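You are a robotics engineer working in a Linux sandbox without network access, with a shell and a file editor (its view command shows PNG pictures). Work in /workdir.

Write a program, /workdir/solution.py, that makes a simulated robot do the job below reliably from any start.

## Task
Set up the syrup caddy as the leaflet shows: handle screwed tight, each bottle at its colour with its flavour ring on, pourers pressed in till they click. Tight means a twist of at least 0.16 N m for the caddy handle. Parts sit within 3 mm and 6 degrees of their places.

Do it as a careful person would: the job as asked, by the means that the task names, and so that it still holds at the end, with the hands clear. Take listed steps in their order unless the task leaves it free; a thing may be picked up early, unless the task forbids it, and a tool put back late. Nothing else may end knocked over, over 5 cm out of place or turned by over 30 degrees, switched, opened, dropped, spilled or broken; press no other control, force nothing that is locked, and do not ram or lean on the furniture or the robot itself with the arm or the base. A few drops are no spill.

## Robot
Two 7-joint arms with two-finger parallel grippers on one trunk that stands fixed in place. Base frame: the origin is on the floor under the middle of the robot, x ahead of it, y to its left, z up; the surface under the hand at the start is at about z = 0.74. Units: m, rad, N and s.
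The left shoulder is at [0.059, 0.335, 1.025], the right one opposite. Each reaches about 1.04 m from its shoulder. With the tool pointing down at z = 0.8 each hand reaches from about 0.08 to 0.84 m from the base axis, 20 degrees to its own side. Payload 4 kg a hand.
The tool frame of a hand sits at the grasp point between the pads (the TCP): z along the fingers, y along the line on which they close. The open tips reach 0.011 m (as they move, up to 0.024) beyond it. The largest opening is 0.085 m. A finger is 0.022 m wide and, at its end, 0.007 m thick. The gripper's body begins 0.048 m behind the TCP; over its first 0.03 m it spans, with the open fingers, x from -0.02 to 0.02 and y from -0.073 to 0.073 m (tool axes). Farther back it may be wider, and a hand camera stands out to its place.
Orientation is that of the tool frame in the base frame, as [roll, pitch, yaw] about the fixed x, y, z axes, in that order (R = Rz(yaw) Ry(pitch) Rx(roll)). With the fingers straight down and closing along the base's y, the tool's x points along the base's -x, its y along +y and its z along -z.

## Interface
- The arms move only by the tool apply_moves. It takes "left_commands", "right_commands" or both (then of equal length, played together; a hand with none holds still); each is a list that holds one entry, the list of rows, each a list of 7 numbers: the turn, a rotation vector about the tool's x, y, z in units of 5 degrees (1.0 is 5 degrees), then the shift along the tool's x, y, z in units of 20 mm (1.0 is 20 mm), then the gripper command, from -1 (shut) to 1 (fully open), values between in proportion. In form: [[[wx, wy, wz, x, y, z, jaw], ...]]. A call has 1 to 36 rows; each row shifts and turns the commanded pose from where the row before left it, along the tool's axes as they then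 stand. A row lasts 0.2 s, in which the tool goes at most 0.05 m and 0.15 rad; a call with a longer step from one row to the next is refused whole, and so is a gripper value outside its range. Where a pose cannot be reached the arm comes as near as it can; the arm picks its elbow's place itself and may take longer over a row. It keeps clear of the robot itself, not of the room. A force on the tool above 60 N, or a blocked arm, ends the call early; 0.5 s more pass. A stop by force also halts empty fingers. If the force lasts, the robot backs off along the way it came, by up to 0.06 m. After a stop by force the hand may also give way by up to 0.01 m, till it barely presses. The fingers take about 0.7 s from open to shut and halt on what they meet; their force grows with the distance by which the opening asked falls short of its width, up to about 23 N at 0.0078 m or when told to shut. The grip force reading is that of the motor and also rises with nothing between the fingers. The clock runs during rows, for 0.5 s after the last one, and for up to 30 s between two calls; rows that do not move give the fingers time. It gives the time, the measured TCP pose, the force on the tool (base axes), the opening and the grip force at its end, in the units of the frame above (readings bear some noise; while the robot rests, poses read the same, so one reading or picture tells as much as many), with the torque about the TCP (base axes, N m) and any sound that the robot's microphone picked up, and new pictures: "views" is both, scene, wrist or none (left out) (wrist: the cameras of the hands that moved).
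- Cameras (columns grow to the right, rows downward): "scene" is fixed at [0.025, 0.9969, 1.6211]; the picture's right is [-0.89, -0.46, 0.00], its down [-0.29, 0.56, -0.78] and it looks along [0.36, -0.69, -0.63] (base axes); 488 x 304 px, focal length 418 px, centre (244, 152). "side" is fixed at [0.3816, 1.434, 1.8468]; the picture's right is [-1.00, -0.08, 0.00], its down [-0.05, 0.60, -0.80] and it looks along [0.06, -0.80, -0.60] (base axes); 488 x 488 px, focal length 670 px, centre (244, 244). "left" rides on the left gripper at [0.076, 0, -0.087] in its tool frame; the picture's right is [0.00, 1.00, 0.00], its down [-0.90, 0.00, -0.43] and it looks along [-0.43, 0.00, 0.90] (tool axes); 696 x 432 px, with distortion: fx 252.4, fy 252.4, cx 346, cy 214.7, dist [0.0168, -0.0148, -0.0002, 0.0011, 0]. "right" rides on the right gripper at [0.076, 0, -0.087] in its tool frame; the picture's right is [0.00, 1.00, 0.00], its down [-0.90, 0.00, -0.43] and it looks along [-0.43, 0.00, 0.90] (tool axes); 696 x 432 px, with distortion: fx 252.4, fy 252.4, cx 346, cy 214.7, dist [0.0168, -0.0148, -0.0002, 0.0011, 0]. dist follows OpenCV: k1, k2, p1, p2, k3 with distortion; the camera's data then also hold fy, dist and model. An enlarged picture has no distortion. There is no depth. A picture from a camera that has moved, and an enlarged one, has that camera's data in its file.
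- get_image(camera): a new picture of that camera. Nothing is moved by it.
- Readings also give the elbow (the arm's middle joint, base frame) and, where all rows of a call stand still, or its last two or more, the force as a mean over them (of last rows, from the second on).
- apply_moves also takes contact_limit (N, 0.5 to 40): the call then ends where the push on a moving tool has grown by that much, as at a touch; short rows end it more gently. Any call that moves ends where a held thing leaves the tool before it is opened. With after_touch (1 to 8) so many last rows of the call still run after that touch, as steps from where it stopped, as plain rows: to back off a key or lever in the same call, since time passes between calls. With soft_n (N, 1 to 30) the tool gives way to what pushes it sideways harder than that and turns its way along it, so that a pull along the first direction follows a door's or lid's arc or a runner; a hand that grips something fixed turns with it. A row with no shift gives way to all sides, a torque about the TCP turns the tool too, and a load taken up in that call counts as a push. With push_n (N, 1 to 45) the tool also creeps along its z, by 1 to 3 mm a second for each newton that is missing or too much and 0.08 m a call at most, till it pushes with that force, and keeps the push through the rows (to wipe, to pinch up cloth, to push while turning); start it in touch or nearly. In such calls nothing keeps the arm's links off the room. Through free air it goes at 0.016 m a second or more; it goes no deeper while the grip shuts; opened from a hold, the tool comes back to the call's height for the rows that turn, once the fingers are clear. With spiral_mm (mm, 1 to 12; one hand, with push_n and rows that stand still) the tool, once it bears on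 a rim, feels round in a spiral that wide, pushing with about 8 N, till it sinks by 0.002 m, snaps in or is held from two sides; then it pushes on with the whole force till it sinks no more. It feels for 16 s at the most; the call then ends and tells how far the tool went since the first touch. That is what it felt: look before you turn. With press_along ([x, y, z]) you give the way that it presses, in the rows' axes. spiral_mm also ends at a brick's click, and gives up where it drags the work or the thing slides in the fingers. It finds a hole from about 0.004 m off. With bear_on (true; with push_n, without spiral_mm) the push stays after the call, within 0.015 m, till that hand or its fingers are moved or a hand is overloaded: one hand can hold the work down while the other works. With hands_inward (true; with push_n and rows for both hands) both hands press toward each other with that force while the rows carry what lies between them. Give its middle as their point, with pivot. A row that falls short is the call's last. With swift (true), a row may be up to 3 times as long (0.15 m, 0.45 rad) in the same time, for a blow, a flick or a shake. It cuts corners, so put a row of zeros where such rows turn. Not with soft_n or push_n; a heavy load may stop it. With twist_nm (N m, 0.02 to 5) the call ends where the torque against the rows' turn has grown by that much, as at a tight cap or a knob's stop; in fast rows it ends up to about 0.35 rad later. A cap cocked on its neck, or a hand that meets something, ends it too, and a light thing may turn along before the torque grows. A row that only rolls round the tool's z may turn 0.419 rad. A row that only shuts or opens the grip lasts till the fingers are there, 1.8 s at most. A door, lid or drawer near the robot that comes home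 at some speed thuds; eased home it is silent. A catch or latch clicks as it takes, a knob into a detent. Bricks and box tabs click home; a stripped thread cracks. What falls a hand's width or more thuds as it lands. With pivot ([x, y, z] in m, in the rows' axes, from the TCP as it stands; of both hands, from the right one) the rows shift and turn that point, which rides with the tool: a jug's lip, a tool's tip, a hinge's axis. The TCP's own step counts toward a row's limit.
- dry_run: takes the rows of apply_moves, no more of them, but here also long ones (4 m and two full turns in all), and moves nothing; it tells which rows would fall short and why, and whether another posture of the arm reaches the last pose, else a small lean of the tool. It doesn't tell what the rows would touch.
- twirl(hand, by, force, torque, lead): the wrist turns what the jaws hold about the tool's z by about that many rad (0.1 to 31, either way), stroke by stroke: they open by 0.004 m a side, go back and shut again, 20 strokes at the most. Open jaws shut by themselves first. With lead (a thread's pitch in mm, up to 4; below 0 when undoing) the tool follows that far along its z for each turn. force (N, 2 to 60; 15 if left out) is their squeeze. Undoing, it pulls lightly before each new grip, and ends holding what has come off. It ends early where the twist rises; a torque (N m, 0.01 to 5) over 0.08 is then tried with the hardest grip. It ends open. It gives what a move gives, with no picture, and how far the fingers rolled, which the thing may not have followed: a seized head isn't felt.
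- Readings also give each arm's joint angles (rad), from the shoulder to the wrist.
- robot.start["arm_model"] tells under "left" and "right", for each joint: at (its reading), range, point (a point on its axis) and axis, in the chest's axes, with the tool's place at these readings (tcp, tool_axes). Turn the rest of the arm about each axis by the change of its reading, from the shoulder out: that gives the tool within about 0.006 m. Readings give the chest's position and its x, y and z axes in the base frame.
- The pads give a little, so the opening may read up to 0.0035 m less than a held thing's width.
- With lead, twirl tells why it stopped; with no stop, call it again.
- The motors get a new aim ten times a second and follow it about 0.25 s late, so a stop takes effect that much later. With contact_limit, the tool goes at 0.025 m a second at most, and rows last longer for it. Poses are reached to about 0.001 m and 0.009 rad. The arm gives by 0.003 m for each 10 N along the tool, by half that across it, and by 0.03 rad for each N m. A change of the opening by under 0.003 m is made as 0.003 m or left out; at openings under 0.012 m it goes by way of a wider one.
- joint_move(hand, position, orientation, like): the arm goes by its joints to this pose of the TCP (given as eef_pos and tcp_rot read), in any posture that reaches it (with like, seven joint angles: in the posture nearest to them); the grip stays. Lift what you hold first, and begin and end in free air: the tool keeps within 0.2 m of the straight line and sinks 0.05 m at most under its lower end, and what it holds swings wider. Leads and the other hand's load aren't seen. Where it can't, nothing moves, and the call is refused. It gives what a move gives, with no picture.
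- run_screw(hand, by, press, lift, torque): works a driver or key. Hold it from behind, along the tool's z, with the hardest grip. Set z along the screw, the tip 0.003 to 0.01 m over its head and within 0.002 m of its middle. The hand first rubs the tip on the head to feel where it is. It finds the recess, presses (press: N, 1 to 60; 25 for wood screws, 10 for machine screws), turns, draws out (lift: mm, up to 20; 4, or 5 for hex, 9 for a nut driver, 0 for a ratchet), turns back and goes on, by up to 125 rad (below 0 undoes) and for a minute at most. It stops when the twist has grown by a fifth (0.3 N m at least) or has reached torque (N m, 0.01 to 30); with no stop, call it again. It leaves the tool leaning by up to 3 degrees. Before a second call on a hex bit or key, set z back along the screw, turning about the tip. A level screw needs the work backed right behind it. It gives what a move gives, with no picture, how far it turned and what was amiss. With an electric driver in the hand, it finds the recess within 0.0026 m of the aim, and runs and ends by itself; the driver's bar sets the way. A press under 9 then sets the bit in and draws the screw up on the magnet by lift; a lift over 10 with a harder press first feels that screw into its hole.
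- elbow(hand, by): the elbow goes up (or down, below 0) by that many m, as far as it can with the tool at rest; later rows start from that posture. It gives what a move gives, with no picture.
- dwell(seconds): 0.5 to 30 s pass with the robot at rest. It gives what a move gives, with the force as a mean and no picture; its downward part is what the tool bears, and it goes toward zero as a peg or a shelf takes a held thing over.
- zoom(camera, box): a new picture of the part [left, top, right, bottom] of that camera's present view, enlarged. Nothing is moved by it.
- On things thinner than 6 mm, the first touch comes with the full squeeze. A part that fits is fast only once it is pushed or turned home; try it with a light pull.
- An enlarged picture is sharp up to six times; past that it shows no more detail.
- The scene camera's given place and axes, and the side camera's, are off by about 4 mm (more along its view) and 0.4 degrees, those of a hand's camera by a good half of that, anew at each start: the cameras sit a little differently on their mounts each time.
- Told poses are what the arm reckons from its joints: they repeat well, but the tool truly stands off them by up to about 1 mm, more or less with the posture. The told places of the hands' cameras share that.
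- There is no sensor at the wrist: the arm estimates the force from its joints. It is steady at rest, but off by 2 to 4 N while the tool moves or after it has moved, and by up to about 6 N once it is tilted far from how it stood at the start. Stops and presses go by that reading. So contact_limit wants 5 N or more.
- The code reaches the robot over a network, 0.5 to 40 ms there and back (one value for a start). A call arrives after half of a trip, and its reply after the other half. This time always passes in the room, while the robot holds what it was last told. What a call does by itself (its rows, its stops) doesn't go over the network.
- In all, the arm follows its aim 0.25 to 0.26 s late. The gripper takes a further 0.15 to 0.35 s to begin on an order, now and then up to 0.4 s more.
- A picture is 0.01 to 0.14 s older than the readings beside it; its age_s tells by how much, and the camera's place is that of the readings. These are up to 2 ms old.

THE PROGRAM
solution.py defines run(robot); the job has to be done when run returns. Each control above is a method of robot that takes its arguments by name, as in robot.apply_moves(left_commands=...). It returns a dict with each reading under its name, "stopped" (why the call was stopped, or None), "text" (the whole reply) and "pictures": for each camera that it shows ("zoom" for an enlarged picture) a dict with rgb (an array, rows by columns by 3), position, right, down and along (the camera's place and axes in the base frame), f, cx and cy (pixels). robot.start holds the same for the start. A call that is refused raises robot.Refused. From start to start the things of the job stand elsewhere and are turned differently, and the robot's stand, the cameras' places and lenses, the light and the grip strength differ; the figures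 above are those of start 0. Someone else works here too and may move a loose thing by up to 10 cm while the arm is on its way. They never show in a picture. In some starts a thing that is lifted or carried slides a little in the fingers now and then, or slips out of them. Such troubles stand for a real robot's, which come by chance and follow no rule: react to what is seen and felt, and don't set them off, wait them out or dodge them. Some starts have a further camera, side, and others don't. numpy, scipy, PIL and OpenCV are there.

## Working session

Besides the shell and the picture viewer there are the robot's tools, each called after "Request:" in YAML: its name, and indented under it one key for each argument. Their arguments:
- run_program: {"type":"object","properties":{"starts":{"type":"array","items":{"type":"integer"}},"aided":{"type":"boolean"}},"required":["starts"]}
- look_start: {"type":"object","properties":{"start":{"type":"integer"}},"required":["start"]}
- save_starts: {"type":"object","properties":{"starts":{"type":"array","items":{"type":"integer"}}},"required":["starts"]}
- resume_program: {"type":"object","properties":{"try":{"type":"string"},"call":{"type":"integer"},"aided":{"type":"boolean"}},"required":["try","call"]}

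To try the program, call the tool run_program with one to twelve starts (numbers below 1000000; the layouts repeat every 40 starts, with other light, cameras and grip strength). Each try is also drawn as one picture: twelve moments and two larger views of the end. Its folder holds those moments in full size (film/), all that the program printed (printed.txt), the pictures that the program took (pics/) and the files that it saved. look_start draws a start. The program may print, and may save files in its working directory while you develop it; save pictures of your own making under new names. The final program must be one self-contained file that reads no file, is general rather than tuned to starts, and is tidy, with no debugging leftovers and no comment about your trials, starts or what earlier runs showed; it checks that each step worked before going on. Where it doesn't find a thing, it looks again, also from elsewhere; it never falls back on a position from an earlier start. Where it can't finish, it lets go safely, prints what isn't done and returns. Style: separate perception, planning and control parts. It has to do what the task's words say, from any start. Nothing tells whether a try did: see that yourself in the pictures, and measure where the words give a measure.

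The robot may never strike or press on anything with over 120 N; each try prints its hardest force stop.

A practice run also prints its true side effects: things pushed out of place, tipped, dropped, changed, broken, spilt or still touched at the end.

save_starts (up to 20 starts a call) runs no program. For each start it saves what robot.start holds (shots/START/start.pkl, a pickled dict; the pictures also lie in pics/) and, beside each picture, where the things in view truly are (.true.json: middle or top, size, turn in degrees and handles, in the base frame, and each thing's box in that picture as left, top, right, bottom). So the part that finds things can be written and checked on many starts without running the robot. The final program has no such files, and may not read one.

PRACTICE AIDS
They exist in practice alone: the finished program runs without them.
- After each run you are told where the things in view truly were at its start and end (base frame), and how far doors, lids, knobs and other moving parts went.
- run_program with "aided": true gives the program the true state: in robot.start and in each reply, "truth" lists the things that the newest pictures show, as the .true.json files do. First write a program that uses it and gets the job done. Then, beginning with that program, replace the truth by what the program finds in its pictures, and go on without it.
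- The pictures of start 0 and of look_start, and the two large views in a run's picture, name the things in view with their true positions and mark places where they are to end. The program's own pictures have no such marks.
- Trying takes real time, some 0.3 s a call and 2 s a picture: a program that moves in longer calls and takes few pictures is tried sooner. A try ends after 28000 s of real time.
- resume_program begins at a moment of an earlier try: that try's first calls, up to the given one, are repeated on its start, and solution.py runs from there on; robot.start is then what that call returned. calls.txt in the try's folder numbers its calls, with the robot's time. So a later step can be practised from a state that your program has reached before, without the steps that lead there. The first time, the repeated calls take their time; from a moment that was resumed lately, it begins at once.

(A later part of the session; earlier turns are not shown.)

```bash
cd /workdir; wc -l src/*.py dev/*.py; cat src/00_head.py src/10_shapes.py src/11_things.py
```

```text
   86 src/00_head.py
  158 src/10_shapes.py
  116 src/11_things.py
  220 src/20_view.py
  116 src/21_find.py
   62 src/30_arm.py
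   69 dev/lib0.py
   63 dev/lib1.py
   31 dev/pv.py
  921 total
"""Set up the syrup caddy: handle, bottles, flavour rings, pourers."""
import itertools
from dataclasses import dataclass, field

import cv2
import numpy as np
from scipy.spatial.transform import Rotation


# ======================================================================================
# Geometry
# ======================================================================================

X, Y, Z = np.eye(3)
DOWN = np.diag([-1.0, 1.0, -1.0])
TABLE_Z = 0.74
rad = np.radians


def unit(v):
    v = np.asarray(v, float)
    return v / np.maximum(np.linalg.norm(v, axis=-1, keepdims=True), 1e-12)


def turn(vector):
    """Rotation matrices for rotation vectors of any leading shape."""
    vector = np.asarray(vector, float)
    return Rotation.from_rotvec(vector.reshape(-1, 3)).as_matrix().reshape(vector.shape + (3,))


def turn_vector(matrix):
    return Rotation.from_matrix(matrix.reshape(-1, 3, 3)).as_rotvec().reshape(matrix.shape[:-1])


def about(axis, angle):
    return turn(np.asarray(angle, float)[..., None] * axis)


def frame(position=(0.0, 0.0, 0.0), axes=np.eye(3)):
    """Homogeneous transforms from positions and rotation matrices."""
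    position = np.asarray(position, float)
    out = np.zeros(np.broadcast_shapes(position.shape[:-1], axes.shape[:-2]) + (4, 4))
    out[..., :3, :3], out[..., :3, 3], out[..., 3, 3] = axes, position, 1.0
    return out


def inverse(pose):
    axes = np.swapaxes(pose[..., :3, :3], -1, -2)
    return frame(-(axes @ pose[..., :3, 3:])[..., 0], axes)


def place(pose, points):
    """Points given in a frame, in that frame's parent."""
    points = np.asarray(points, float)
    if points.ndim == 1:
        return pose[..., :3, :3] @ points + pose[..., :3, 3]
    return points @ np.swapaxes(pose[..., :3, :3], -1, -2) + pose[..., None, :3, 3]


def shifted(pose, offset):
    return frame(pose[..., :3, 3] + offset, pose[..., :3, :3])


def swing_to(start, end):
    """The shortest rotation that takes one direction to another."""
    axis = np.cross(start, end)
    return turn(unit(axis) * np.arctan2(np.linalg.norm(axis), np.dot(start, end)))


def wrapped(angle):
    return (angle + np.pi) % (2 * np.pi) - np.pi


def tilt_of(pose):
    return np.arccos(np.clip(pose[..., 2, 2], -1.0, 1.0))


def heading_of(vector):
    return np.arctan2(vector[..., 1], vector[..., 0])


def gap(a, b):
    """Distance and angle between two poses."""
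    angle = np.linalg.norm(turn_vector(a[:3, :3].T @ b[:3, :3]))
    return np.linalg.norm(a[:3, 3] - b[:3, 3]), angle



class Solid:
    """A union of boxes and of (hollow) cones, each with a paint.

    A size is (half x, half y, half z, unused) for a box and (bottom radius, top radius,
    half height, bore radius) for a cone.  A style says which outlines a block shows: "full",
    "sides" (no rims), "top" (sides and upper rim), "line" (one bright thin circle) or "none".
    """

    def __init__(self, frames, sizes, cones, paints, styles):
        self.frames, self.sizes = np.asarray(frames, float), np.asarray(sizes, float)
        self.cones, self.paints, self.styles = np.asarray(cones), np.asarray(paints), np.asarray(styles)
        self.fields = self.frames, self.sizes, self.cones, self.paints, self.styles
        self.centres = self.frames[:, :3, 3]
        self.bounds = np.linalg.norm(self.sizes[:, :3], axis=1)

    @staticmethod
    def union(solids):
        return Solid(*(np.concatenate(column) for column in zip(*(s.fields for s in solids))))

    def at(self, pose):
        return Solid(pose @ self.frames, *self.fields[1:])

    def only(self, chosen):
        return Solid(*(column[chosen] for column in self.fields))

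    def _local(self, points):
        return (points - self.centres[:, None]) @ self.frames[:, :3, :3]

    def _distances(self, x, y, z):
        a, b, half, bore = self.sizes.T[:, :, None]
        cones, radius = self.cones[:, None], np.sqrt(x * x + y * y)
        wall = (a + b) / 2 + (b - a) / 2 * np.clip(z / half, -1, 1)
        u = np.where(cones, radius - wall, np.abs(x) - a)
        v = np.where(cones, bore - radius, np.abs(y) - b)
        w = np.abs(z) - half
        outside = np.sqrt(np.maximum(u, 0) ** 2 + np.maximum(v, 0) ** 2 + np.maximum(w, 0) ** 2)
        return outside + np.minimum(np.maximum(np.maximum(u, v), w), 0)

    def distances(self, points):
        """Signed distances, blocks by points."""
        return self._distances(*np.moveaxis(self._local(points), -1, 0))

    def first_hits(self, eye, rays):
        """For unit rays from an eye: how far they get, and the paint that they meet."""
        if not len(self.sizes):
            return np.full(len(rays), np.inf), np.full(len(rays), "")
        ox, oy, oz = np.moveaxis(self._local(eye[None]), -1, 0)
        dx, dy, dz = np.moveaxis(rays @ self.frames[:, :3, :3] + 1e-12, -1, 0)
        a, b, half, bore = self.sizes.T[:, :, None]
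        slope, reach = (b - a) / (2 * half), []
        for radius, growth, origin, step, size in (((a + b) / 2 + slope * oz, slope * dz, ox, dx, a),
                                                   (bore, 0.0, oy, dy, b)):
            p = dx * dx + dy * dy - growth * growth + 1e-15
            q = ox * dx + oy * dy - radius * growth
            root = np.sqrt(np.maximum(q * q - p * (ox * ox + oy * oy - radius * radius), 0))
            reach += [np.where(self.cones[:, None], (s * root - q) / p, (s * size - origin) / step)
                      for s in (-1, 1)]
        reach = np.array(reach + [(s * half - oz) / dz for s in (-1, 1)])
        met = (self._distances(ox + reach * dx, oy + reach * dy, oz + reach * dz) < 1e-6) & (reach > 0)
        reach = np.where(met, reach, np.inf).min(0)
        return reach.min(0), np.where(np.isfinite(reach.min(0)), self.paints[reach.argmin(0)], "")

    def surface(self, spacing):
        """Points on the outer faces."""
        found = []
        for pose, (a, b, half, _), is_cone in zip(self.frames, self.sizes, self.cones):
            if is_cone:
                angles = np.linspace(0, 2 * np.pi, max(6, int(7 * max(a, b) / spacing)), endpoint=False)
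                z, angles = (g.ravel() for g in np.meshgrid(spread(half, spacing), angles))
                radius = (a + b) / 2 + (b - a) / 2 * z / half
                points = np.c_[radius * np.cos(angles), radius * np.sin(angles), z]
            else:
                points = np.array(list(itertools.product(*(spread(s, spacing) for s in (a, b, half)))))
                points = points[np.isclose(np.abs(points), (a, b, half)).any(1)]
            found.append(place(pose, points))
        return np.concatenate(found)


def spread(half, spacing):
    return np.linspace(-half, half, max(2, int(round(2 * half / spacing)) + 1))


def between(half, spacing):
    steps = spread(half, spacing)
    return (steps[1:] + steps[:-1]) / 2


def box(xs, ys, zs, paint, style="full"):
    corners = np.array([xs, ys, zs], float)
    return Solid([frame(corners.mean(1))], [[*np.ptp(corners, axis=1) / 2, 0]], [False], [paint], [style])


def rod(start, end, radii, paint, style="full", bore=-1.0):
    line = np.subtract(end, start)
    pose = frame(np.add(start, end) / 2, swing_to(Z, unit(line)))
    sizes = [*np.broadcast_to(radii, 2), np.linalg.norm(line) / 2, bore]
    return Solid([pose], [sizes], [True], [paint], [style])


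def cone(low, high, radii, paint, style="full", bore=-1.0, at=(0.0, 0.0)):
    return rod((*at, low), (*at, high), radii, paint, style, bore)


EDGE, LINE, FILL = range(3)


class Model:
    """The shape of a thing, the paint by which it is told, and samples of its looks."""

    def __init__(self, kind, blocks, tone, spacing, middle=0.0):
        self.kind, self.tone, self.solid = kind, tone, Solid.union(blocks)
        self.middle, self.skin = middle * Z, self.solid.surface(2 * spacing)
        self.radius = np.linalg.norm(self.skin - self.middle, axis=1).max()
        marks, sides = [], []
        for index, (pose, size, is_cone, paint, style) in enumerate(zip(*self.solid.fields)):
            sample = self._cone_marks if is_cone else self._box_marks
            marks += [(*place(pose, point), *pose[:3, :3] @ way, index, role)
                      for point, way, role in sample(size, style, spacing, paint == tone)]
            if is_cone and style in ("full", "top", "sides"):
                sides += [(index, z, side) for side in (-1, 1) for z in between(size[2], spacing)]
        self.marks, self.sides = np.array(marks), np.array(sides).reshape(-1, 3)

    @staticmethod
    def _cone_marks(size, style, spacing, toned):
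        a, b, half, bore = size
        rims = {"top": [(b, half)], "full": [(a, -half), (b, half), (bore, -half), (bore, half)]}
        circles = [(*rim, EDGE) for rim in rims.get(style, [])] + [(a, 0.0, LINE)] * (style == "line")
        if toned and style in ("full", "sides"):
            circles += [((a + b) / 2, z, FILL) for z in between(half, 4 * spacing)]
            circles += [((r + max(bore, 0)) / 2, z, FILL) for r, z in ((a, -half), (b, half))]
        for radius, z, role in circles:
            step = spacing * (2 if role == FILL else 1)
            for angle in np.arange(0.1, 2 * np.pi, step / radius) if radius > 0 else ():
                way = np.array([np.cos(angle), np.sin(angle), 0.0])
                yield radius * way + z * Z, np.cross(Z, way), role

    @staticmethod
    def _box_marks(size, style, spacing, _):
        for axis, u, v in itertools.product(range(3), (-1, 1), (-1, 1)):
            for along in between(size[axis], spacing) if style == "full" and size[axis] > spacing / 4 else ():
                point = np.roll([along, u * size[(axis + 1) % 3], v * size[(axis + 2) % 3]], axis)
                yield point, np.eye(3)[axis], EDGE

    def outline(self, eye):
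        """Points, directions, blocks and roles of the samples for an eye, in the model's frame."""
        index, z, side = self.sides[:, 0].astype(int), self.sides[:, 1], self.sides[:, 2]
        poses, (a, b, half, _) = self.solid.frames[index], self.solid.sizes[index].T
        local, slope = place(inverse(poses), eye), (b - a) / (2 * half)
        cosine = ((a + b) / 2 + slope * local[:, 2]) / (np.hypot(local[:, 0], local[:, 1]) + 1e-9)
        angle = heading_of(local) + side * np.arccos(np.clip(cosine, -1, 1))
        out = np.c_[np.cos(angle), np.sin(angle), 0 * angle]
        points = out * ((a + b) / 2 + slope * z)[:, None] + z[:, None] * Z
        points, ways = ((poses[:, :3, :3] @ v[..., None])[..., 0] for v in (points, out * slope[:, None] + Z))
        silhouettes = np.c_[points + poses[:, :3, 3], ways, index, np.full(len(index), EDGE)]
        rows = np.r_[self.marks, silhouettes[np.abs(cosine) < 1]]
        return rows[:, :3], rows[:, 3:6], rows[:, 6].astype(int), rows[:, 7].astype(int)


# ======================================================================================
# The things of the job (lengths in m; a part's frame is at its foot, z along its axis)
# ======================================================================================

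FLAVOURS = ("grape", "mint", "lemon", "cherry")
CUP_PLACES = (0.096, 0.040, -0.040, -0.096)
CUP_FLOOR, CUP_RIM, STUD_TOP = 0.020, 0.044, 0.032
BOTTLE_TOP, RING_SEAT, STEM = 0.116, 0.0825, 0.017
BOARD_TOP = 0.011
HOLDERS = [(0.055, y) for y in (-0.081, -0.027, 0.027, 0.081)]
SPOUT = [(0.0, 0.0, 0.034), (-0.0004, 0.0, 0.052), (-0.0039, 0.0, 0.0625), (-0.009, 0.0, 0.0712)]


def bottle_model(flavour):
    return Model("bottle", [
                  cone(0.0, 0.0785, 0.022, "glass", "sides"),
                  cone(0.0785, RING_SEAT, (0.022, 0.0135), "glass", "none"),
                  cone(RING_SEAT, BOTTLE_TOP - 0.001, 0.0123, "glass", "sides", bore=0.0085),
                  cone(BOTTLE_TOP - 0.001, BOTTLE_TOP, (0.0123, 0.0115), "glass", "top", bore=0.0085),
                  cone(0.0028, 0.079, 0.0198, "syrup"),
                  cone(0.0265, 0.0677, 0.0223, flavour, "sides"),
                  cone(0.0282, 0.0292, 0.0224, flavour, "line"),
                  cone(0.0650, 0.0660, 0.0224, flavour, "line")], flavour, 0.003, 0.048)


def ring_model(flavour):
    return Model("ring", [cone(0.0, 0.015, 0.0205, flavour, bore=0.013)], flavour, 0.0025, 0.0075)


def pourer_model(with_tip):
    spout = [rod(SPOUT[0], SPOUT[1], (0.0042, 0.0036), "steel", "sides"),
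             rod(SPOUT[1], SPOUT[2], (0.0036, 0.003), "steel", "sides"),
             rod(SPOUT[2], SPOUT[3], (0.003, 0.0025), "steel", "top")]
    return Model("pourer", [
                  cone(0.0, 0.0014, (0.0063, 0.0077), "black"),
                  cone(0.0014, STEM, 0.0077, "black", "sides"),
                  cone(STEM, 0.0272, 0.0148, "black"),
                  cone(0.0272, 0.029, (0.0148, 0.0122), "black", "sides"),
                  cone(0.029, 0.034, (0.012, 0.0042), "steel")] + spout[:3 if with_tip else 1],
                 "black", 0.002, 0.022)


def caddy_model():
    """Its frame is on the table under the stud; the labels lie toward -x."""
    blocks = [box((-0.05, 0.036), (-0.126, 0.126), (0.0, 0.0185), "wood"),
              cone(0.0185, STUD_TOP, 0.003, "steel")]
    for y in CUP_PLACES:
        blocks += [cone(0.0185, CUP_RIM, 0.0256, "steel", "none", 0.0228, (0.0, y)),
                   cone(CUP_RIM, CUP_RIM + 0.0001, 0.0248, "steel", "line", 0.0245, (0.0, y)),
                   box((-0.045, -0.030), (y - 0.0237, y + 0.0237), (0.0185, 0.0187), "label")]
    return Model("caddy", blocks, "label", 0.005, 0.03)


def board_model(with_holders):
    fittings = [cone(BOARD_TOP, 0.029, 0.0125, "tan", bore=0.0085, at=at) for at in HOLDERS]
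    fittings = fittings if with_holders else [cone(BOARD_TOP, 0.025, 0.0025, "steel", "none")]
    return Model("board", [box((-0.1, 0.1), (-0.105, 0.105), (0.0, BOARD_TOP), "wood")] + fittings, "wood", 0.008)


def leaflet_model():
    """Its frame is at the middle of its lower edge; it leans back on a prop."""
    sheet = box((0.0, 0.002), (-0.21, 0.21), (0.0, 0.297), "white").at(frame(axes=about(Y, rad(27))))
    return Model("leaflet", [sheet, box((0.02, 0.19), (-0.21, 0.21), (0.0, 0.03), "white", "none")], "white", 0.012)


BOTTLES = {flavour: bottle_model(flavour) for flavour in FLAVOURS}
RINGS = {flavour: ring_model(flavour) for flavour in FLAVOURS}
POURER, POURER_BODY = pourer_model(True), pourer_model(False)
HANDLE = Model("handle", [
                cone(0.0, 0.0105, 0.011, "steel"),
                cone(0.0105, 0.015, (0.011, 0.007), "steel", "sides"),
                cone(0.015, 0.126, 0.005, "steel", "sides"),
                cone(0.126, 0.132, (0.011, 0.0155), "brown", "sides"),
                cone(0.132, 0.153, 0.0155, "brown", "sides"),
                cone(0.153, 0.160, (0.0155, 0.011), "brown")], "brown", 0.003, 0.143)
CADDY, LEAFLET = caddy_model(), leaflet_model()
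BOTTLE_BOARD, POURER_BOARD = board_model(False), board_model(True)


@dataclass(eq=False)
class Thing:
    """A thing on the table, and how well its model matched the pictures (0 to 1)."""

    model: Model
    pose: np.ndarray
    match: float = 0.0

    @property
    def solid(self):
        return self.model.solid.at(self.pose)

    @property
    def middle(self):
        return place(self.pose, self.model.middle)


def tip_depth(opening):
    """How far the finger tips reach beyond the TCP."""
    return np.sqrt(0.05715**2 - (opening / 2 - 0.0053) ** 2) - 0.03238


def gripper_blocks(opening):
    """Pads, finger backs, links and palm, in the tool frame."""
    half, tip = opening / 2, tip_depth(opening)
    blocks = [box((-0.02, 0.02), (-0.04, 0.04), (-0.08, -0.05), "hand", "none")]
    for side in (-1, 1):
        blocks += [box((-0.011, 0.011), side * np.array([half, half + 0.007]), (tip - 0.0375, tip), "black"),
                   box((-0.008, 0.008), side * np.array([half + 0.007, half + 0.0135]),
                       (tip - 0.04, tip - 0.005), "black", "none"),
                   box((-0.0195, 0.0195), side * np.array([half, half + 0.032]),
                       (tip - 0.056, tip - 0.038), "black", "none"),
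                   box((-0.0195, 0.0195), side * np.array([half, 0.06 + 0.3 * half]),
                       (-0.11, tip - 0.056), "hand", "none")]
    return blocks
```

```bash
cd /workdir; cat src/20_view.py src/21_find.py src/30_arm.py
```

```text
# ======================================================================================
# Perception
# ======================================================================================

TABLE_COLOUR = np.array([0.855, 0.69, 0.463])


def ramp(value, zero, one):
    return np.clip((value - zero) / (one - zero), 0, 1)


def white_balance(rgb):
    """Channel gains that give the table top, which fills most of the picture, its own colour."""
    pixels = rgb[::3, ::3].reshape(-1, 3) / 255 + 0.01
    warm = pixels[(pixels[:, 0] > 1.3 * pixels[:, 2]) & (pixels[:, 0] < 1.5 * pixels[:, 1])]
    if len(warm) < 500:
        return np.ones(3)
    return TABLE_COLOUR / np.median(warm[warm[:, 1] > 0.75 * np.percentile(warm[:, 1], 80)], axis=0)


def tone_map(colour, tone):
    """For each pixel, from 0 to 1, how surely it has the named paint."""
    if tone == "label":
        return np.max([tone_map(colour, flavour) for flavour in FLAVOURS], axis=0)
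    r, g, b = np.moveaxis(np.log(colour + 0.03), -1, 0)
    top = colour.max(-1)
    if tone == "cherry":
        return ramp(r - np.maximum(g, b) - 0.6 * np.maximum(g - b, 0), 0.4, 0.62)
    if tone == "mint":
        return ramp(g - np.maximum(r, b), 0.06, 0.25)
    if tone == "grape":
        return ramp(np.minimum(r, b) - g, 0.06, 0.24) * ramp(b - r, -0.35, -0.1)
    if tone == "lemon":
        return ramp(g - b - 1.5 * np.abs(r - g), 0.28, 0.55)
    if tone == "black":
        return ramp(top, 0.38, 0.26) * ramp(np.ptp(colour, axis=-1), 0.10, 0.05)
    if tone == "wood":
        return ramp(colour[..., 1], 0.47, 0.38) * ramp(r - b, 0.1, 0.25) * ramp(r - g, 0.8, 0.6)
    if tone == "brown":
        return ramp(r - g, 0.33, 0.45) * ramp(g - b, 0.1, 0.25)
    return ramp(colour.min(-1), 0.5, 0.62) * ramp(r - b, 0.38, 0.25)


class View:
    """One picture as a pinhole view with balanced colours."""

    def __init__(self, picture, gain, mount=np.eye(4), hand=None):
        rgb, self.focal = picture["rgb"], picture["f"]
        self.centre = np.array([picture["cx"], picture["cy"]]) - 0.5
        if "dist" in picture:
            matrix = np.array([[self.focal, 0, self.centre[0]], [0, self.focal, self.centre[1]], [0, 0, 1]])
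            rgb = cv2.undistort(rgb, matrix, np.array(picture["dist"]))
        self.colour = (rgb * (gain / 255)).astype(np.float32)
        self.size = np.array(rgb.shape[1::-1])
        self.pose = frame(picture["position"], np.array([picture[k] for k in ("right", "down", "along")]).T) @ mount
        self.eye, self.hand, self._layers, self._free = self.pose[:3, 3], hand, {}, None

    def project(self, points):
        local = (points - self.eye) @ self.pose[:3, :3]
        return self.centre + self.focal * local[..., :2] / np.maximum(local[..., 2:], 1e-3)

    def sees(self, points, border=3):
        pixels = self.project(points)
        return ((pixels > border) & (pixels < self.size - 1 - border)).all(-1)

    def sees_past_hand(self, points):
        """Like sees, for many points that all lie beyond the fingers."""
        if self._free is None:
            pixels = np.stack(np.meshgrid(*(np.arange(0, n + 8, 8) for n in self.size)), -1)
            rays = unit(np.dstack([(pixels - self.centre) / self.focal, np.ones(pixels.shape[:2])]))
            reach = self.hand.first_hits(self.eye, rays.reshape(-1, 3) @ self.pose[:3, :3].T)[0]
            self._free = cv2.erode(np.isinf(reach).reshape(pixels.shape[:2]).astype(np.uint8), np.ones((3, 3)))
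        column, row = np.clip(self.project(points) / 8 + 0.5, 0, self.size // 8).astype(int).T
        return self.sees(points) & (self._free[row, column] > 0)

    def scale(self, point):
        """Pixels per metre at a point."""
        return self.focal / max((point - self.eye) @ self.pose[:3, 2], 0.02)

    def sample(self, tone, blur, pixels):
        """Red, green, blue and tone at the pixels, after blurring by about so many pixels."""
        level = max(-1, int(round(np.log2(blur))))
        if tone not in self._layers:
            smooth = cv2.GaussianBlur(self.colour, (0, 0), 0.7)
            self._layers[tone] = {None: np.dstack([self.colour, tone_map(smooth, tone)]).astype(np.float32)}
        layers = self._layers[tone]
        if level not in layers:
            layers[level] = cv2.GaussianBlur(layers[None], (0, 0), 2.0**level)
        grid = np.ascontiguousarray(pixels.reshape(-1, pixels.shape[-2], 2), np.float32)
        values = cv2.remap(layers[level], grid, None, cv2.INTER_LINEAR, borderMode=cv2.BORDER_REPLICATE)
        return values.reshape(pixels.shape[:-1] + (4,))


class Probes:
    """The visible outline points of a model in one view, and what should show at each."""

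    def __init__(self, model, pose, view, around=None, stride=1):
        points, ways, blocks, roles = (a[::stride] for a in model.outline(place(inverse(pose), view.eye)))
        self.model, self.view = model, view
        world = place(pose, points)
        across = unit(np.cross(ways @ pose[:3, :3].T, world - view.eye))
        solid = Solid.union([model.solid.at(pose)] + self._nearby(place(pose, model.middle), around))
        reach, paints = solid.only(solid.paints != "glass").first_hits(
            view.eye, unit(np.r_[world - 3e-4 * across, world + 3e-4 * across] - view.eye))
        reach, paints = reach.reshape(2, -1), paints.reshape(2, -1)
        seen = (reach.max(0) > np.linalg.norm(world - view.eye, axis=1) - 0.001) & view.sees(world)
        toned, glass = paints == model.tone, model.solid.paints[blocks] == "glass"
        seen &= toned.all(0) | (roles != FILL)
        sign = (toned[0] * 1.0 - toned[1]) * (roles == EDGE) * ~glass
        faint = glass | (paints[0] == paints[1])
        weight = np.where((sign != 0) | (roles != EDGE), 1.0, np.where(faint, 0.25, 0.6))
        self.points, self.ways, self.roles = points[seen], ways[seen], roles[seen]
        self.sign, self.weight = sign[seen], weight[seen]

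    def _nearby(self, middle, around):
        solids = [s for s in (around, self.view.hand) if s is not None]
        ray = unit(middle - self.view.eye)
        return [s.only((np.linalg.norm(np.cross(s.centres - middle, ray), axis=1) < s.bounds + self.model.radius)
                       & (s.paints != "room")) for s in solids]

    def normals(self, pose):
        """World points, their pixels and the outline's normals in the picture."""
        world = place(pose, self.points)
        pixels = self.view.project(world)
        way = unit(self.view.project(world + 1e-4 * self.ways @ pose[:3, :3].T) - pixels)
        return world, pixels, np.c_[way[:, 1], -way[:, 0]]

    def responses(self, pixels, normals, width, sharp=False):
        """From 0 to 1, how well the picture agrees with each probe at the given pixels."""
        before, on, after = (self.view.sample(self.model.tone, width / 2, pixels + k * width * normals)
                             for k in (-1, 0, 1))
        step = before - after
        contrast = np.sqrt((step[..., :3] ** 2).sum(-1))
        contrast = contrast / (contrast + (0.3 if sharp else 0.15))
        toned = self.sign * step[..., 3]
        if sharp:
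            toned = contrast * ramp(toned, -0.3, 0.15)
        ridge = np.maximum((on - (before + after) / 2)[..., :3].mean(-1), 0)
        edge = np.where(self.sign != 0, toned, contrast)
        return np.choose(self.roles, [edge, ridge / (ridge + 0.08), on[..., 3] * (not sharp)])


def facing(views, point):
    return [view for view in views if view.sees(point, 6)]


def scan(model, pose, views, width, offsets=np.zeros((1, 3)), around=None, stride=1):
    """The match, from 0 to 1, of a model at a pose shifted by each of the offsets."""
    total, count = np.zeros(len(offsets)), 1e-9
    for view in views:
        probes = Probes(model, pose, view, around, stride)
        if len(probes.points):
            world, _, normals = probes.normals(pose)
            pixels = view.project(world + offsets[:, None])
            span = max(1.3, width * view.scale(world.mean(0)))
            total += probes.responses(pixels, normals, span) @ probes.weight
            count += probes.weight.sum()
    return total / (count + 8.0 / stride)


def refine(model, pose, views, widths, spreads, around=None, prior=None):
    """Fit a pose to the pictures' edges, searching within ever smaller widths.

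    The six spreads (m, rad; along the base axes, or a 6 x 6 covariance) say how far the pose
    may be from the prior one.  Each view may be a little off as a whole.
    """
    prior = pose if prior is None else prior
    stiffness = np.linalg.inv(spreads if np.ndim(spreads) == 2 else np.diag(np.square(spreads)))
    slack = np.zeros((len(views), 2))
    for width in widths:
        all_probes = [Probes(model, pose, view, around) for view in views]
        for _ in range(2):
            pivot = place(pose, model.middle)
            away = np.r_[pivot - place(prior, model.middle), turn_vector(pose[:3, :3] @ prior[:3, :3].T)]
            rows = [_edge_rows(p, pose, pivot, width, shift) for p, shift in zip(all_probes, slack)]
            step, slack = _solve_edges(rows, views, pivot, stiffness, away, slack)
            spin = turn(step[3:])
            pose = frame(pivot + step[:3] - spin @ pivot, spin) @ pose
    return pose


def _edge_rows(probes, pose, pivot, width, shift):
    """For each probe: how its pixel follows the pose, how far off the edge is, and its trust."""
    view = probes.view
    if len(probes.points) < 5:
        return np.zeros((0, 8)), np.zeros(0), np.zeros(0), 1.0
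    world, pixels, normals = probes.normals(pose)
    reach = max(2.0, width * view.scale(pivot))
    steps = np.linspace(-reach, reach, 15)
    line = pixels + shift + steps[:, None, None] * normals
    response = probes.responses(line, normals, max(1.2, reach / 3.5), sharp=True)
    best = np.clip((response * (1 - 0.35 * (steps / reach)[:, None] ** 2)).argmax(0), 1, 13)
    low, peak, high = (response[best + k, np.arange(len(best))] for k in (-1, 0, 1))
    fraction = np.clip((high - low) / np.maximum(2 * (2 * peak - low - high), 1e-6), -0.7, 0.7)
    miss = steps[best] + fraction * (steps[1] - steps[0])
    moves = np.stack([((view.project(world + 1e-4 * axis) - pixels) * normals).sum(1) / 1e-4 for axis in np.eye(3)], 1)
    trust = probes.weight * ramp(peak, 0.06, 0.4) * (peak + 0.02 > np.maximum(low, high))
    return np.c_[moves, np.cross(world - pivot, moves), normals], miss, trust, max(0.7, reach / 4)


def _solve_edges(rows, views, pivot, stiffness, away, slack):
    """A robust least-squares step for the pose and for each view's own shift."""
    size = 6 + slack.size
    base, pull, blocks = np.zeros((size, size)), np.zeros(size), []
    base[:6, :6], pull[:6] = stiffness, -stiffness @ away
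    for i, (view, (jacobian, miss, trust, noise)) in enumerate(zip(views, rows)):
        own = slice(6 + 2 * i, 8 + 2 * i)
        give = (0.002 * view.focal if len(views) > 1 else 0.01) ** -2
        base[own, own], pull[own] = give * np.eye(2), -give * slack[i]
        wide = np.zeros((len(miss), size))
        wide[:, :6], wide[:, own] = jacobian[:, :6], jacobian[:, 6:]
        blocks.append(np.c_[wide / noise, miss / noise, trust])
    table = np.concatenate(blocks)
    jacobian, miss, trust, step = table[:, :-2], table[:, -2], table[:, -1], np.zeros(size)
    for softness in (3.0, 1.5, 1.0, 1.0):
        weight = 0.25 * trust / (1 + ((miss - jacobian @ step) / softness) ** 2) ** 2
        step = np.linalg.solve(base + (jacobian.T * weight) @ jacobian, pull + (jacobian.T * weight) @ miss)
    return step[:6], slack + step[6:].reshape(-1, 2)


PADS = Model("pads", gripper_blocks(0.085), "black", 0.001, -0.01)
FREE = (0.01, 0.01, 0.01, 0.3, 0.3, 0.3)
RESTING = (0.01, 0.01, 0.003, 0.15, 0.15, 0.3)
FLAT = (0.02, 0.02, 0.0005, 0.002, 0.002, 0.1)


def lattice(reach, step, heights=(0.0,)):
    xs, ys = (np.arange(-int(r / step + 0.5), int(r / step + 0.5) + 1) * step for r in np.broadcast_to(reach, 2))
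    return np.array(list(itertools.product(xs, ys, heights)))


def camera_mount(view, tool):
    """How the camera truly sits relative to its told place, from a view of the open pads."""
    starts = lattice(0.004, 0.002, (-0.004, -0.002, 0.0, 0.002, 0.004))
    start = shifted(tool, starts[scan(PADS, tool, [view], 0.001, starts).argmax()])
    seen = refine(PADS, start, [view], (0.002, 0.001, 0.0005), [0.003] * 3 + [0.0015] * 3, prior=tool)
    return inverse(view.pose) @ tool @ inverse(seen) @ view.pose


def judged(model, pose, views, around=None, resting=False):
    """A thing with its match; one that should rest on something loses by floating or sinking in."""
    views = facing(views, place(pose, model.middle))
    match = scan(model, pose, views, 0.0018, around=around)[0] if views else 0.0
    if resting:
        clearance = around.distances(place(pose, model.skin)).min()
        match *= 1 - 0.3 * ramp(abs(clearance), 0.002, 0.01)
    return Thing(model, pose, match)


def promising(model, guesses, views, offsets, width, around=None):
    """Each guessed pose at its best offset, with a rough match."""
    for pose in guesses:
        matches = scan(model, pose, views, width, offsets, around, stride=3)
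        yield Thing(model, shifted(pose, offsets[matches.argmax()]), matches.max())


def best_of(things):
    return max(things, key=lambda thing: thing.match)


def find_fixture(model, views, centre, reach, step):
    """A large thing that stands on the table within reach of a centre, about square to the robot."""
    guesses = [frame((*centre[:2], TABLE_Z), about(Z, yaw)) for yaw in rad(np.arange(-24, 25, 6))]
    rough = best_of(promising(model, guesses, views, lattice(reach, step), 0.7 * step))
    return judged(model, refine(model, rough.pose, views, np.geomspace(step, 0.002, 4), FLAT), views)


def hot_spots(views, tone, size, points, count):
    """The points, well apart, at which the views agree that they show the tone."""
    values = np.full((len(views), len(points)), np.nan)
    for row, view in zip(values, views):
        inside = np.flatnonzero(view.sees_past_hand(points))
        if len(inside):
            pixels = np.resize(view.project(points[inside]), (len(inside) // 1000 + 1, 1000, 2))
            tones = view.sample(tone, size * view.scale(points[inside].mean(0)), pixels)[..., 3]
            row[inside] = np.sqrt(np.maximum(tones.ravel()[:len(inside)], 0))
    score = (np.nansum(values, 0) / (np.isfinite(values).sum(0) + 1)) ** 2
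    spots = []
    while len(spots) < count and score.max() > 0.05:
        spots.append(points[score.argmax()])
        score[np.linalg.norm(points[:, :2] - spots[-1][:2], axis=1) < 3.8 * size] = 0
    return spots


def resting_poses(model, spot):
    """The ways in which a part whose middle is near a spot may have come to rest; upright ones first."""
    tilts = {"ring": {0: 1, 25: 6, 90: 4}, "pourer": {0: 1, 68: 8, 90: 12, 112: 12},
             "bottle": {0: 1, 90: 12}, "handle": {0: 1, 86: 24}}[model.kind]
    for tilt, count in tilts.items():
        for k in range(count):
            axes = about(Z, 2 * np.pi * k / count) @ about(Y, rad(tilt))
            above = -((model.skin - model.middle) @ axes[2]).min()
            levels = [TABLE_Z + above] + [TABLE_Z + BOARD_TOP + above] * (tilt == 0)
            for level in levels if spot[2] < levels[-1] + 0.025 else levels[:1] + [spot[2]]:
                yield frame(np.r_[spot[:2], level] - axes @ model.middle, axes)


def find_at(model, views, spot, around, reach=0.016):
    """The best pose for a part whose coloured middle is near a spot."""
    views = [view for view in views if view.sees_past_hand(spot[None])[0]]
    views = sorted(views, key=lambda v: -v.scale(spot) * (0.4 + v.sees(spot, 0.03 * v.scale(spot))))[:4]
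    if not views:
        return Thing(model, frame(spot))
    width = 0.003 if model.kind == "pourer" else 0.004
    rough = list(promising(model, resting_poses(model, spot), views[:3], lattice(reach, width), width))
    rough = [best_of(rough[:2])] + sorted(rough[2:], key=lambda thing: -thing.match)[:2]

    def settled(pose):
        pose = refine(model, pose, views, np.geomspace(1.2 * width, 0.001, 3), RESTING, around)
        return judged(model, pose, views, around, resting=True)

    best = best_of(settled(thing.pose) for thing in rough)
    if model.kind == "bottle":
        best = best_of([best, settled(best.pose @ frame((0, 0, 0.0942), about(X, np.pi)))])
    return best


def find_parts(model, views, points, around, wanted=1):
    """The best matches for a kind of part among the points, best first."""
    size = 0.006 if model.kind == "pourer" else 0.009
    found = [find_at(model, views, spot, around) for spot in hot_spots(views, model.tone, size, points, wanted + 3)]
    distinct = []
    for thing in sorted(found, key=lambda t: -t.match):
        if all(np.linalg.norm(thing.middle - other.middle) > 0.022 for other in distinct):
            distinct.append(thing)
    return distinct


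def with_spout(body, views, around):
    """A pourer's full pose, from that of its round body."""
    turns = [body.pose @ frame(axes=about(Z, angle)) for angle in rad(np.arange(0, 360, 12))]
    pose = max(turns, key=lambda pose: scan(POURER, pose, views, 0.0012, around=around)[0])
    pose = refine(POURER, pose, views, (0.002, 0.001, 0.0007), FREE, around)
    return judged(POURER, pose, views, around)

class Arm:
    """Kinematics of one arm, built from the robot's own description of it."""

    def __init__(self, model, chest):
        self.limits = np.array(model["range"])
        self.at = np.array(model["at"])
        self.points = place(chest, np.array(model["point"]))
        self.axes = unit(np.array(model["axis"])) @ chest[:3, :3].T
        self.tool = chest @ frame(model["tcp"], np.array(model["tool_axes"]).T)
        tool, points, axes = (part[0] for part in self.forward(np.zeros((1, 7))))
        self.signs = np.sign(axes[:, 1] + axes[:, 2])
        self.shoulder = np.r_[points[0, :2], points[1, 2]]
        self.lengths = np.diff([points[1, 2], points[3, 2], points[5, 2], tool[2, 3]])
        self.stretched_axes = tool[:3, :3]

    def forward(self, joints):
        """Tool poses, joint points and joint axes for a batch of postures."""
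        moved = np.broadcast_to(np.eye(4), (len(joints), 4, 4))
        points, axes = [], []
        for point, axis, angle in zip(self.points, self.axes, (joints - self.at).T):
            points.append(place(moved, point))
            axes.append(moved[:, :3, :3] @ axis)
            spin = about(axis, angle)
            moved = moved @ frame(point - spin @ point, spin)
        return moved @ self.tool, np.stack(points, 1), np.stack(axes, 1)

    def follow(self, joints, poses, steps=3):
        """The postures nearest to the given ones that reach the poses, and the miss in m."""
        for _ in range(steps):
            tool, points, axes = self.forward(joints)
            twist = turn_vector(poses[:, :3, :3] @ np.swapaxes(tool[:, :3, :3], 1, 2))
            error = np.c_[poses[:, :3, 3] - tool[:, :3, 3], twist]
            jacobian = np.concatenate([np.cross(axes, tool[:, None, :3, 3] - points), axes], 2)
            normal = np.swapaxes(jacobian, 1, 2) @ jacobian + 1e-4 * np.eye(6)
            joints = joints + np.clip(jacobian @ np.linalg.solve(normal, error[..., None]), -0.4, 0.4)[..., 0]
        return joints, np.linalg.norm(poses[:, :3, 3] - self.forward(joints)[0][:, :3, 3], axis=1)

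    def solve(self, poses, swivel, flipped):
        """Postures with the elbow swung out of its highest place and the wrist either way."""
        upper, lower, hand = self.lengths
        line = poses[:, :3, 3] - hand * poses[:, :3, 2] - self.shoulder
        span = np.clip(np.linalg.norm(line, axis=1, keepdims=True), 0.2, upper + lower - 1e-3)
        line = unit(line)
        up = unit(Z - line * line[:, 2:])
        along = (upper**2 - lower**2 + span**2) / (2 * span)
        out = np.cos(swivel)[:, None] * up + np.sin(swivel)[:, None] * np.cross(line, up)
        elbow = along * line + np.sqrt(upper**2 - along**2) * out
        angles, axes = [], np.eye(3)
        for link in (unit(elbow), unit(span * line - elbow), poses[:, :3, 2]):
            local = (link[:, None] @ axes)[:, 0]
            angles += [heading_of(local), np.arccos(np.clip(local[:, 2], -1, 1))]
            axes = axes @ about(Z, angles[-2]) @ about(Y, angles[-1])
        rest = np.swapaxes(axes, 1, 2) @ poses[:, :3, :3] @ self.stretched_axes.T
        joints = np.stack(angles + [heading_of(rest[:, :, 0])], 1)
        joints[flipped] = joints[flipped] * [1, 1, 1, 1, 1, -1, 1] + [0, 0, 0, 0, np.pi, 0, np.pi]
        return self.follow(wrapped(joints * self.signs), poses)

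    def room(self, joints):
        """How far the postures stay from the nearest joint limit."""
        return np.minimum(joints - self.limits[:, 0], self.limits[:, 1] - joints).min(-1)
```

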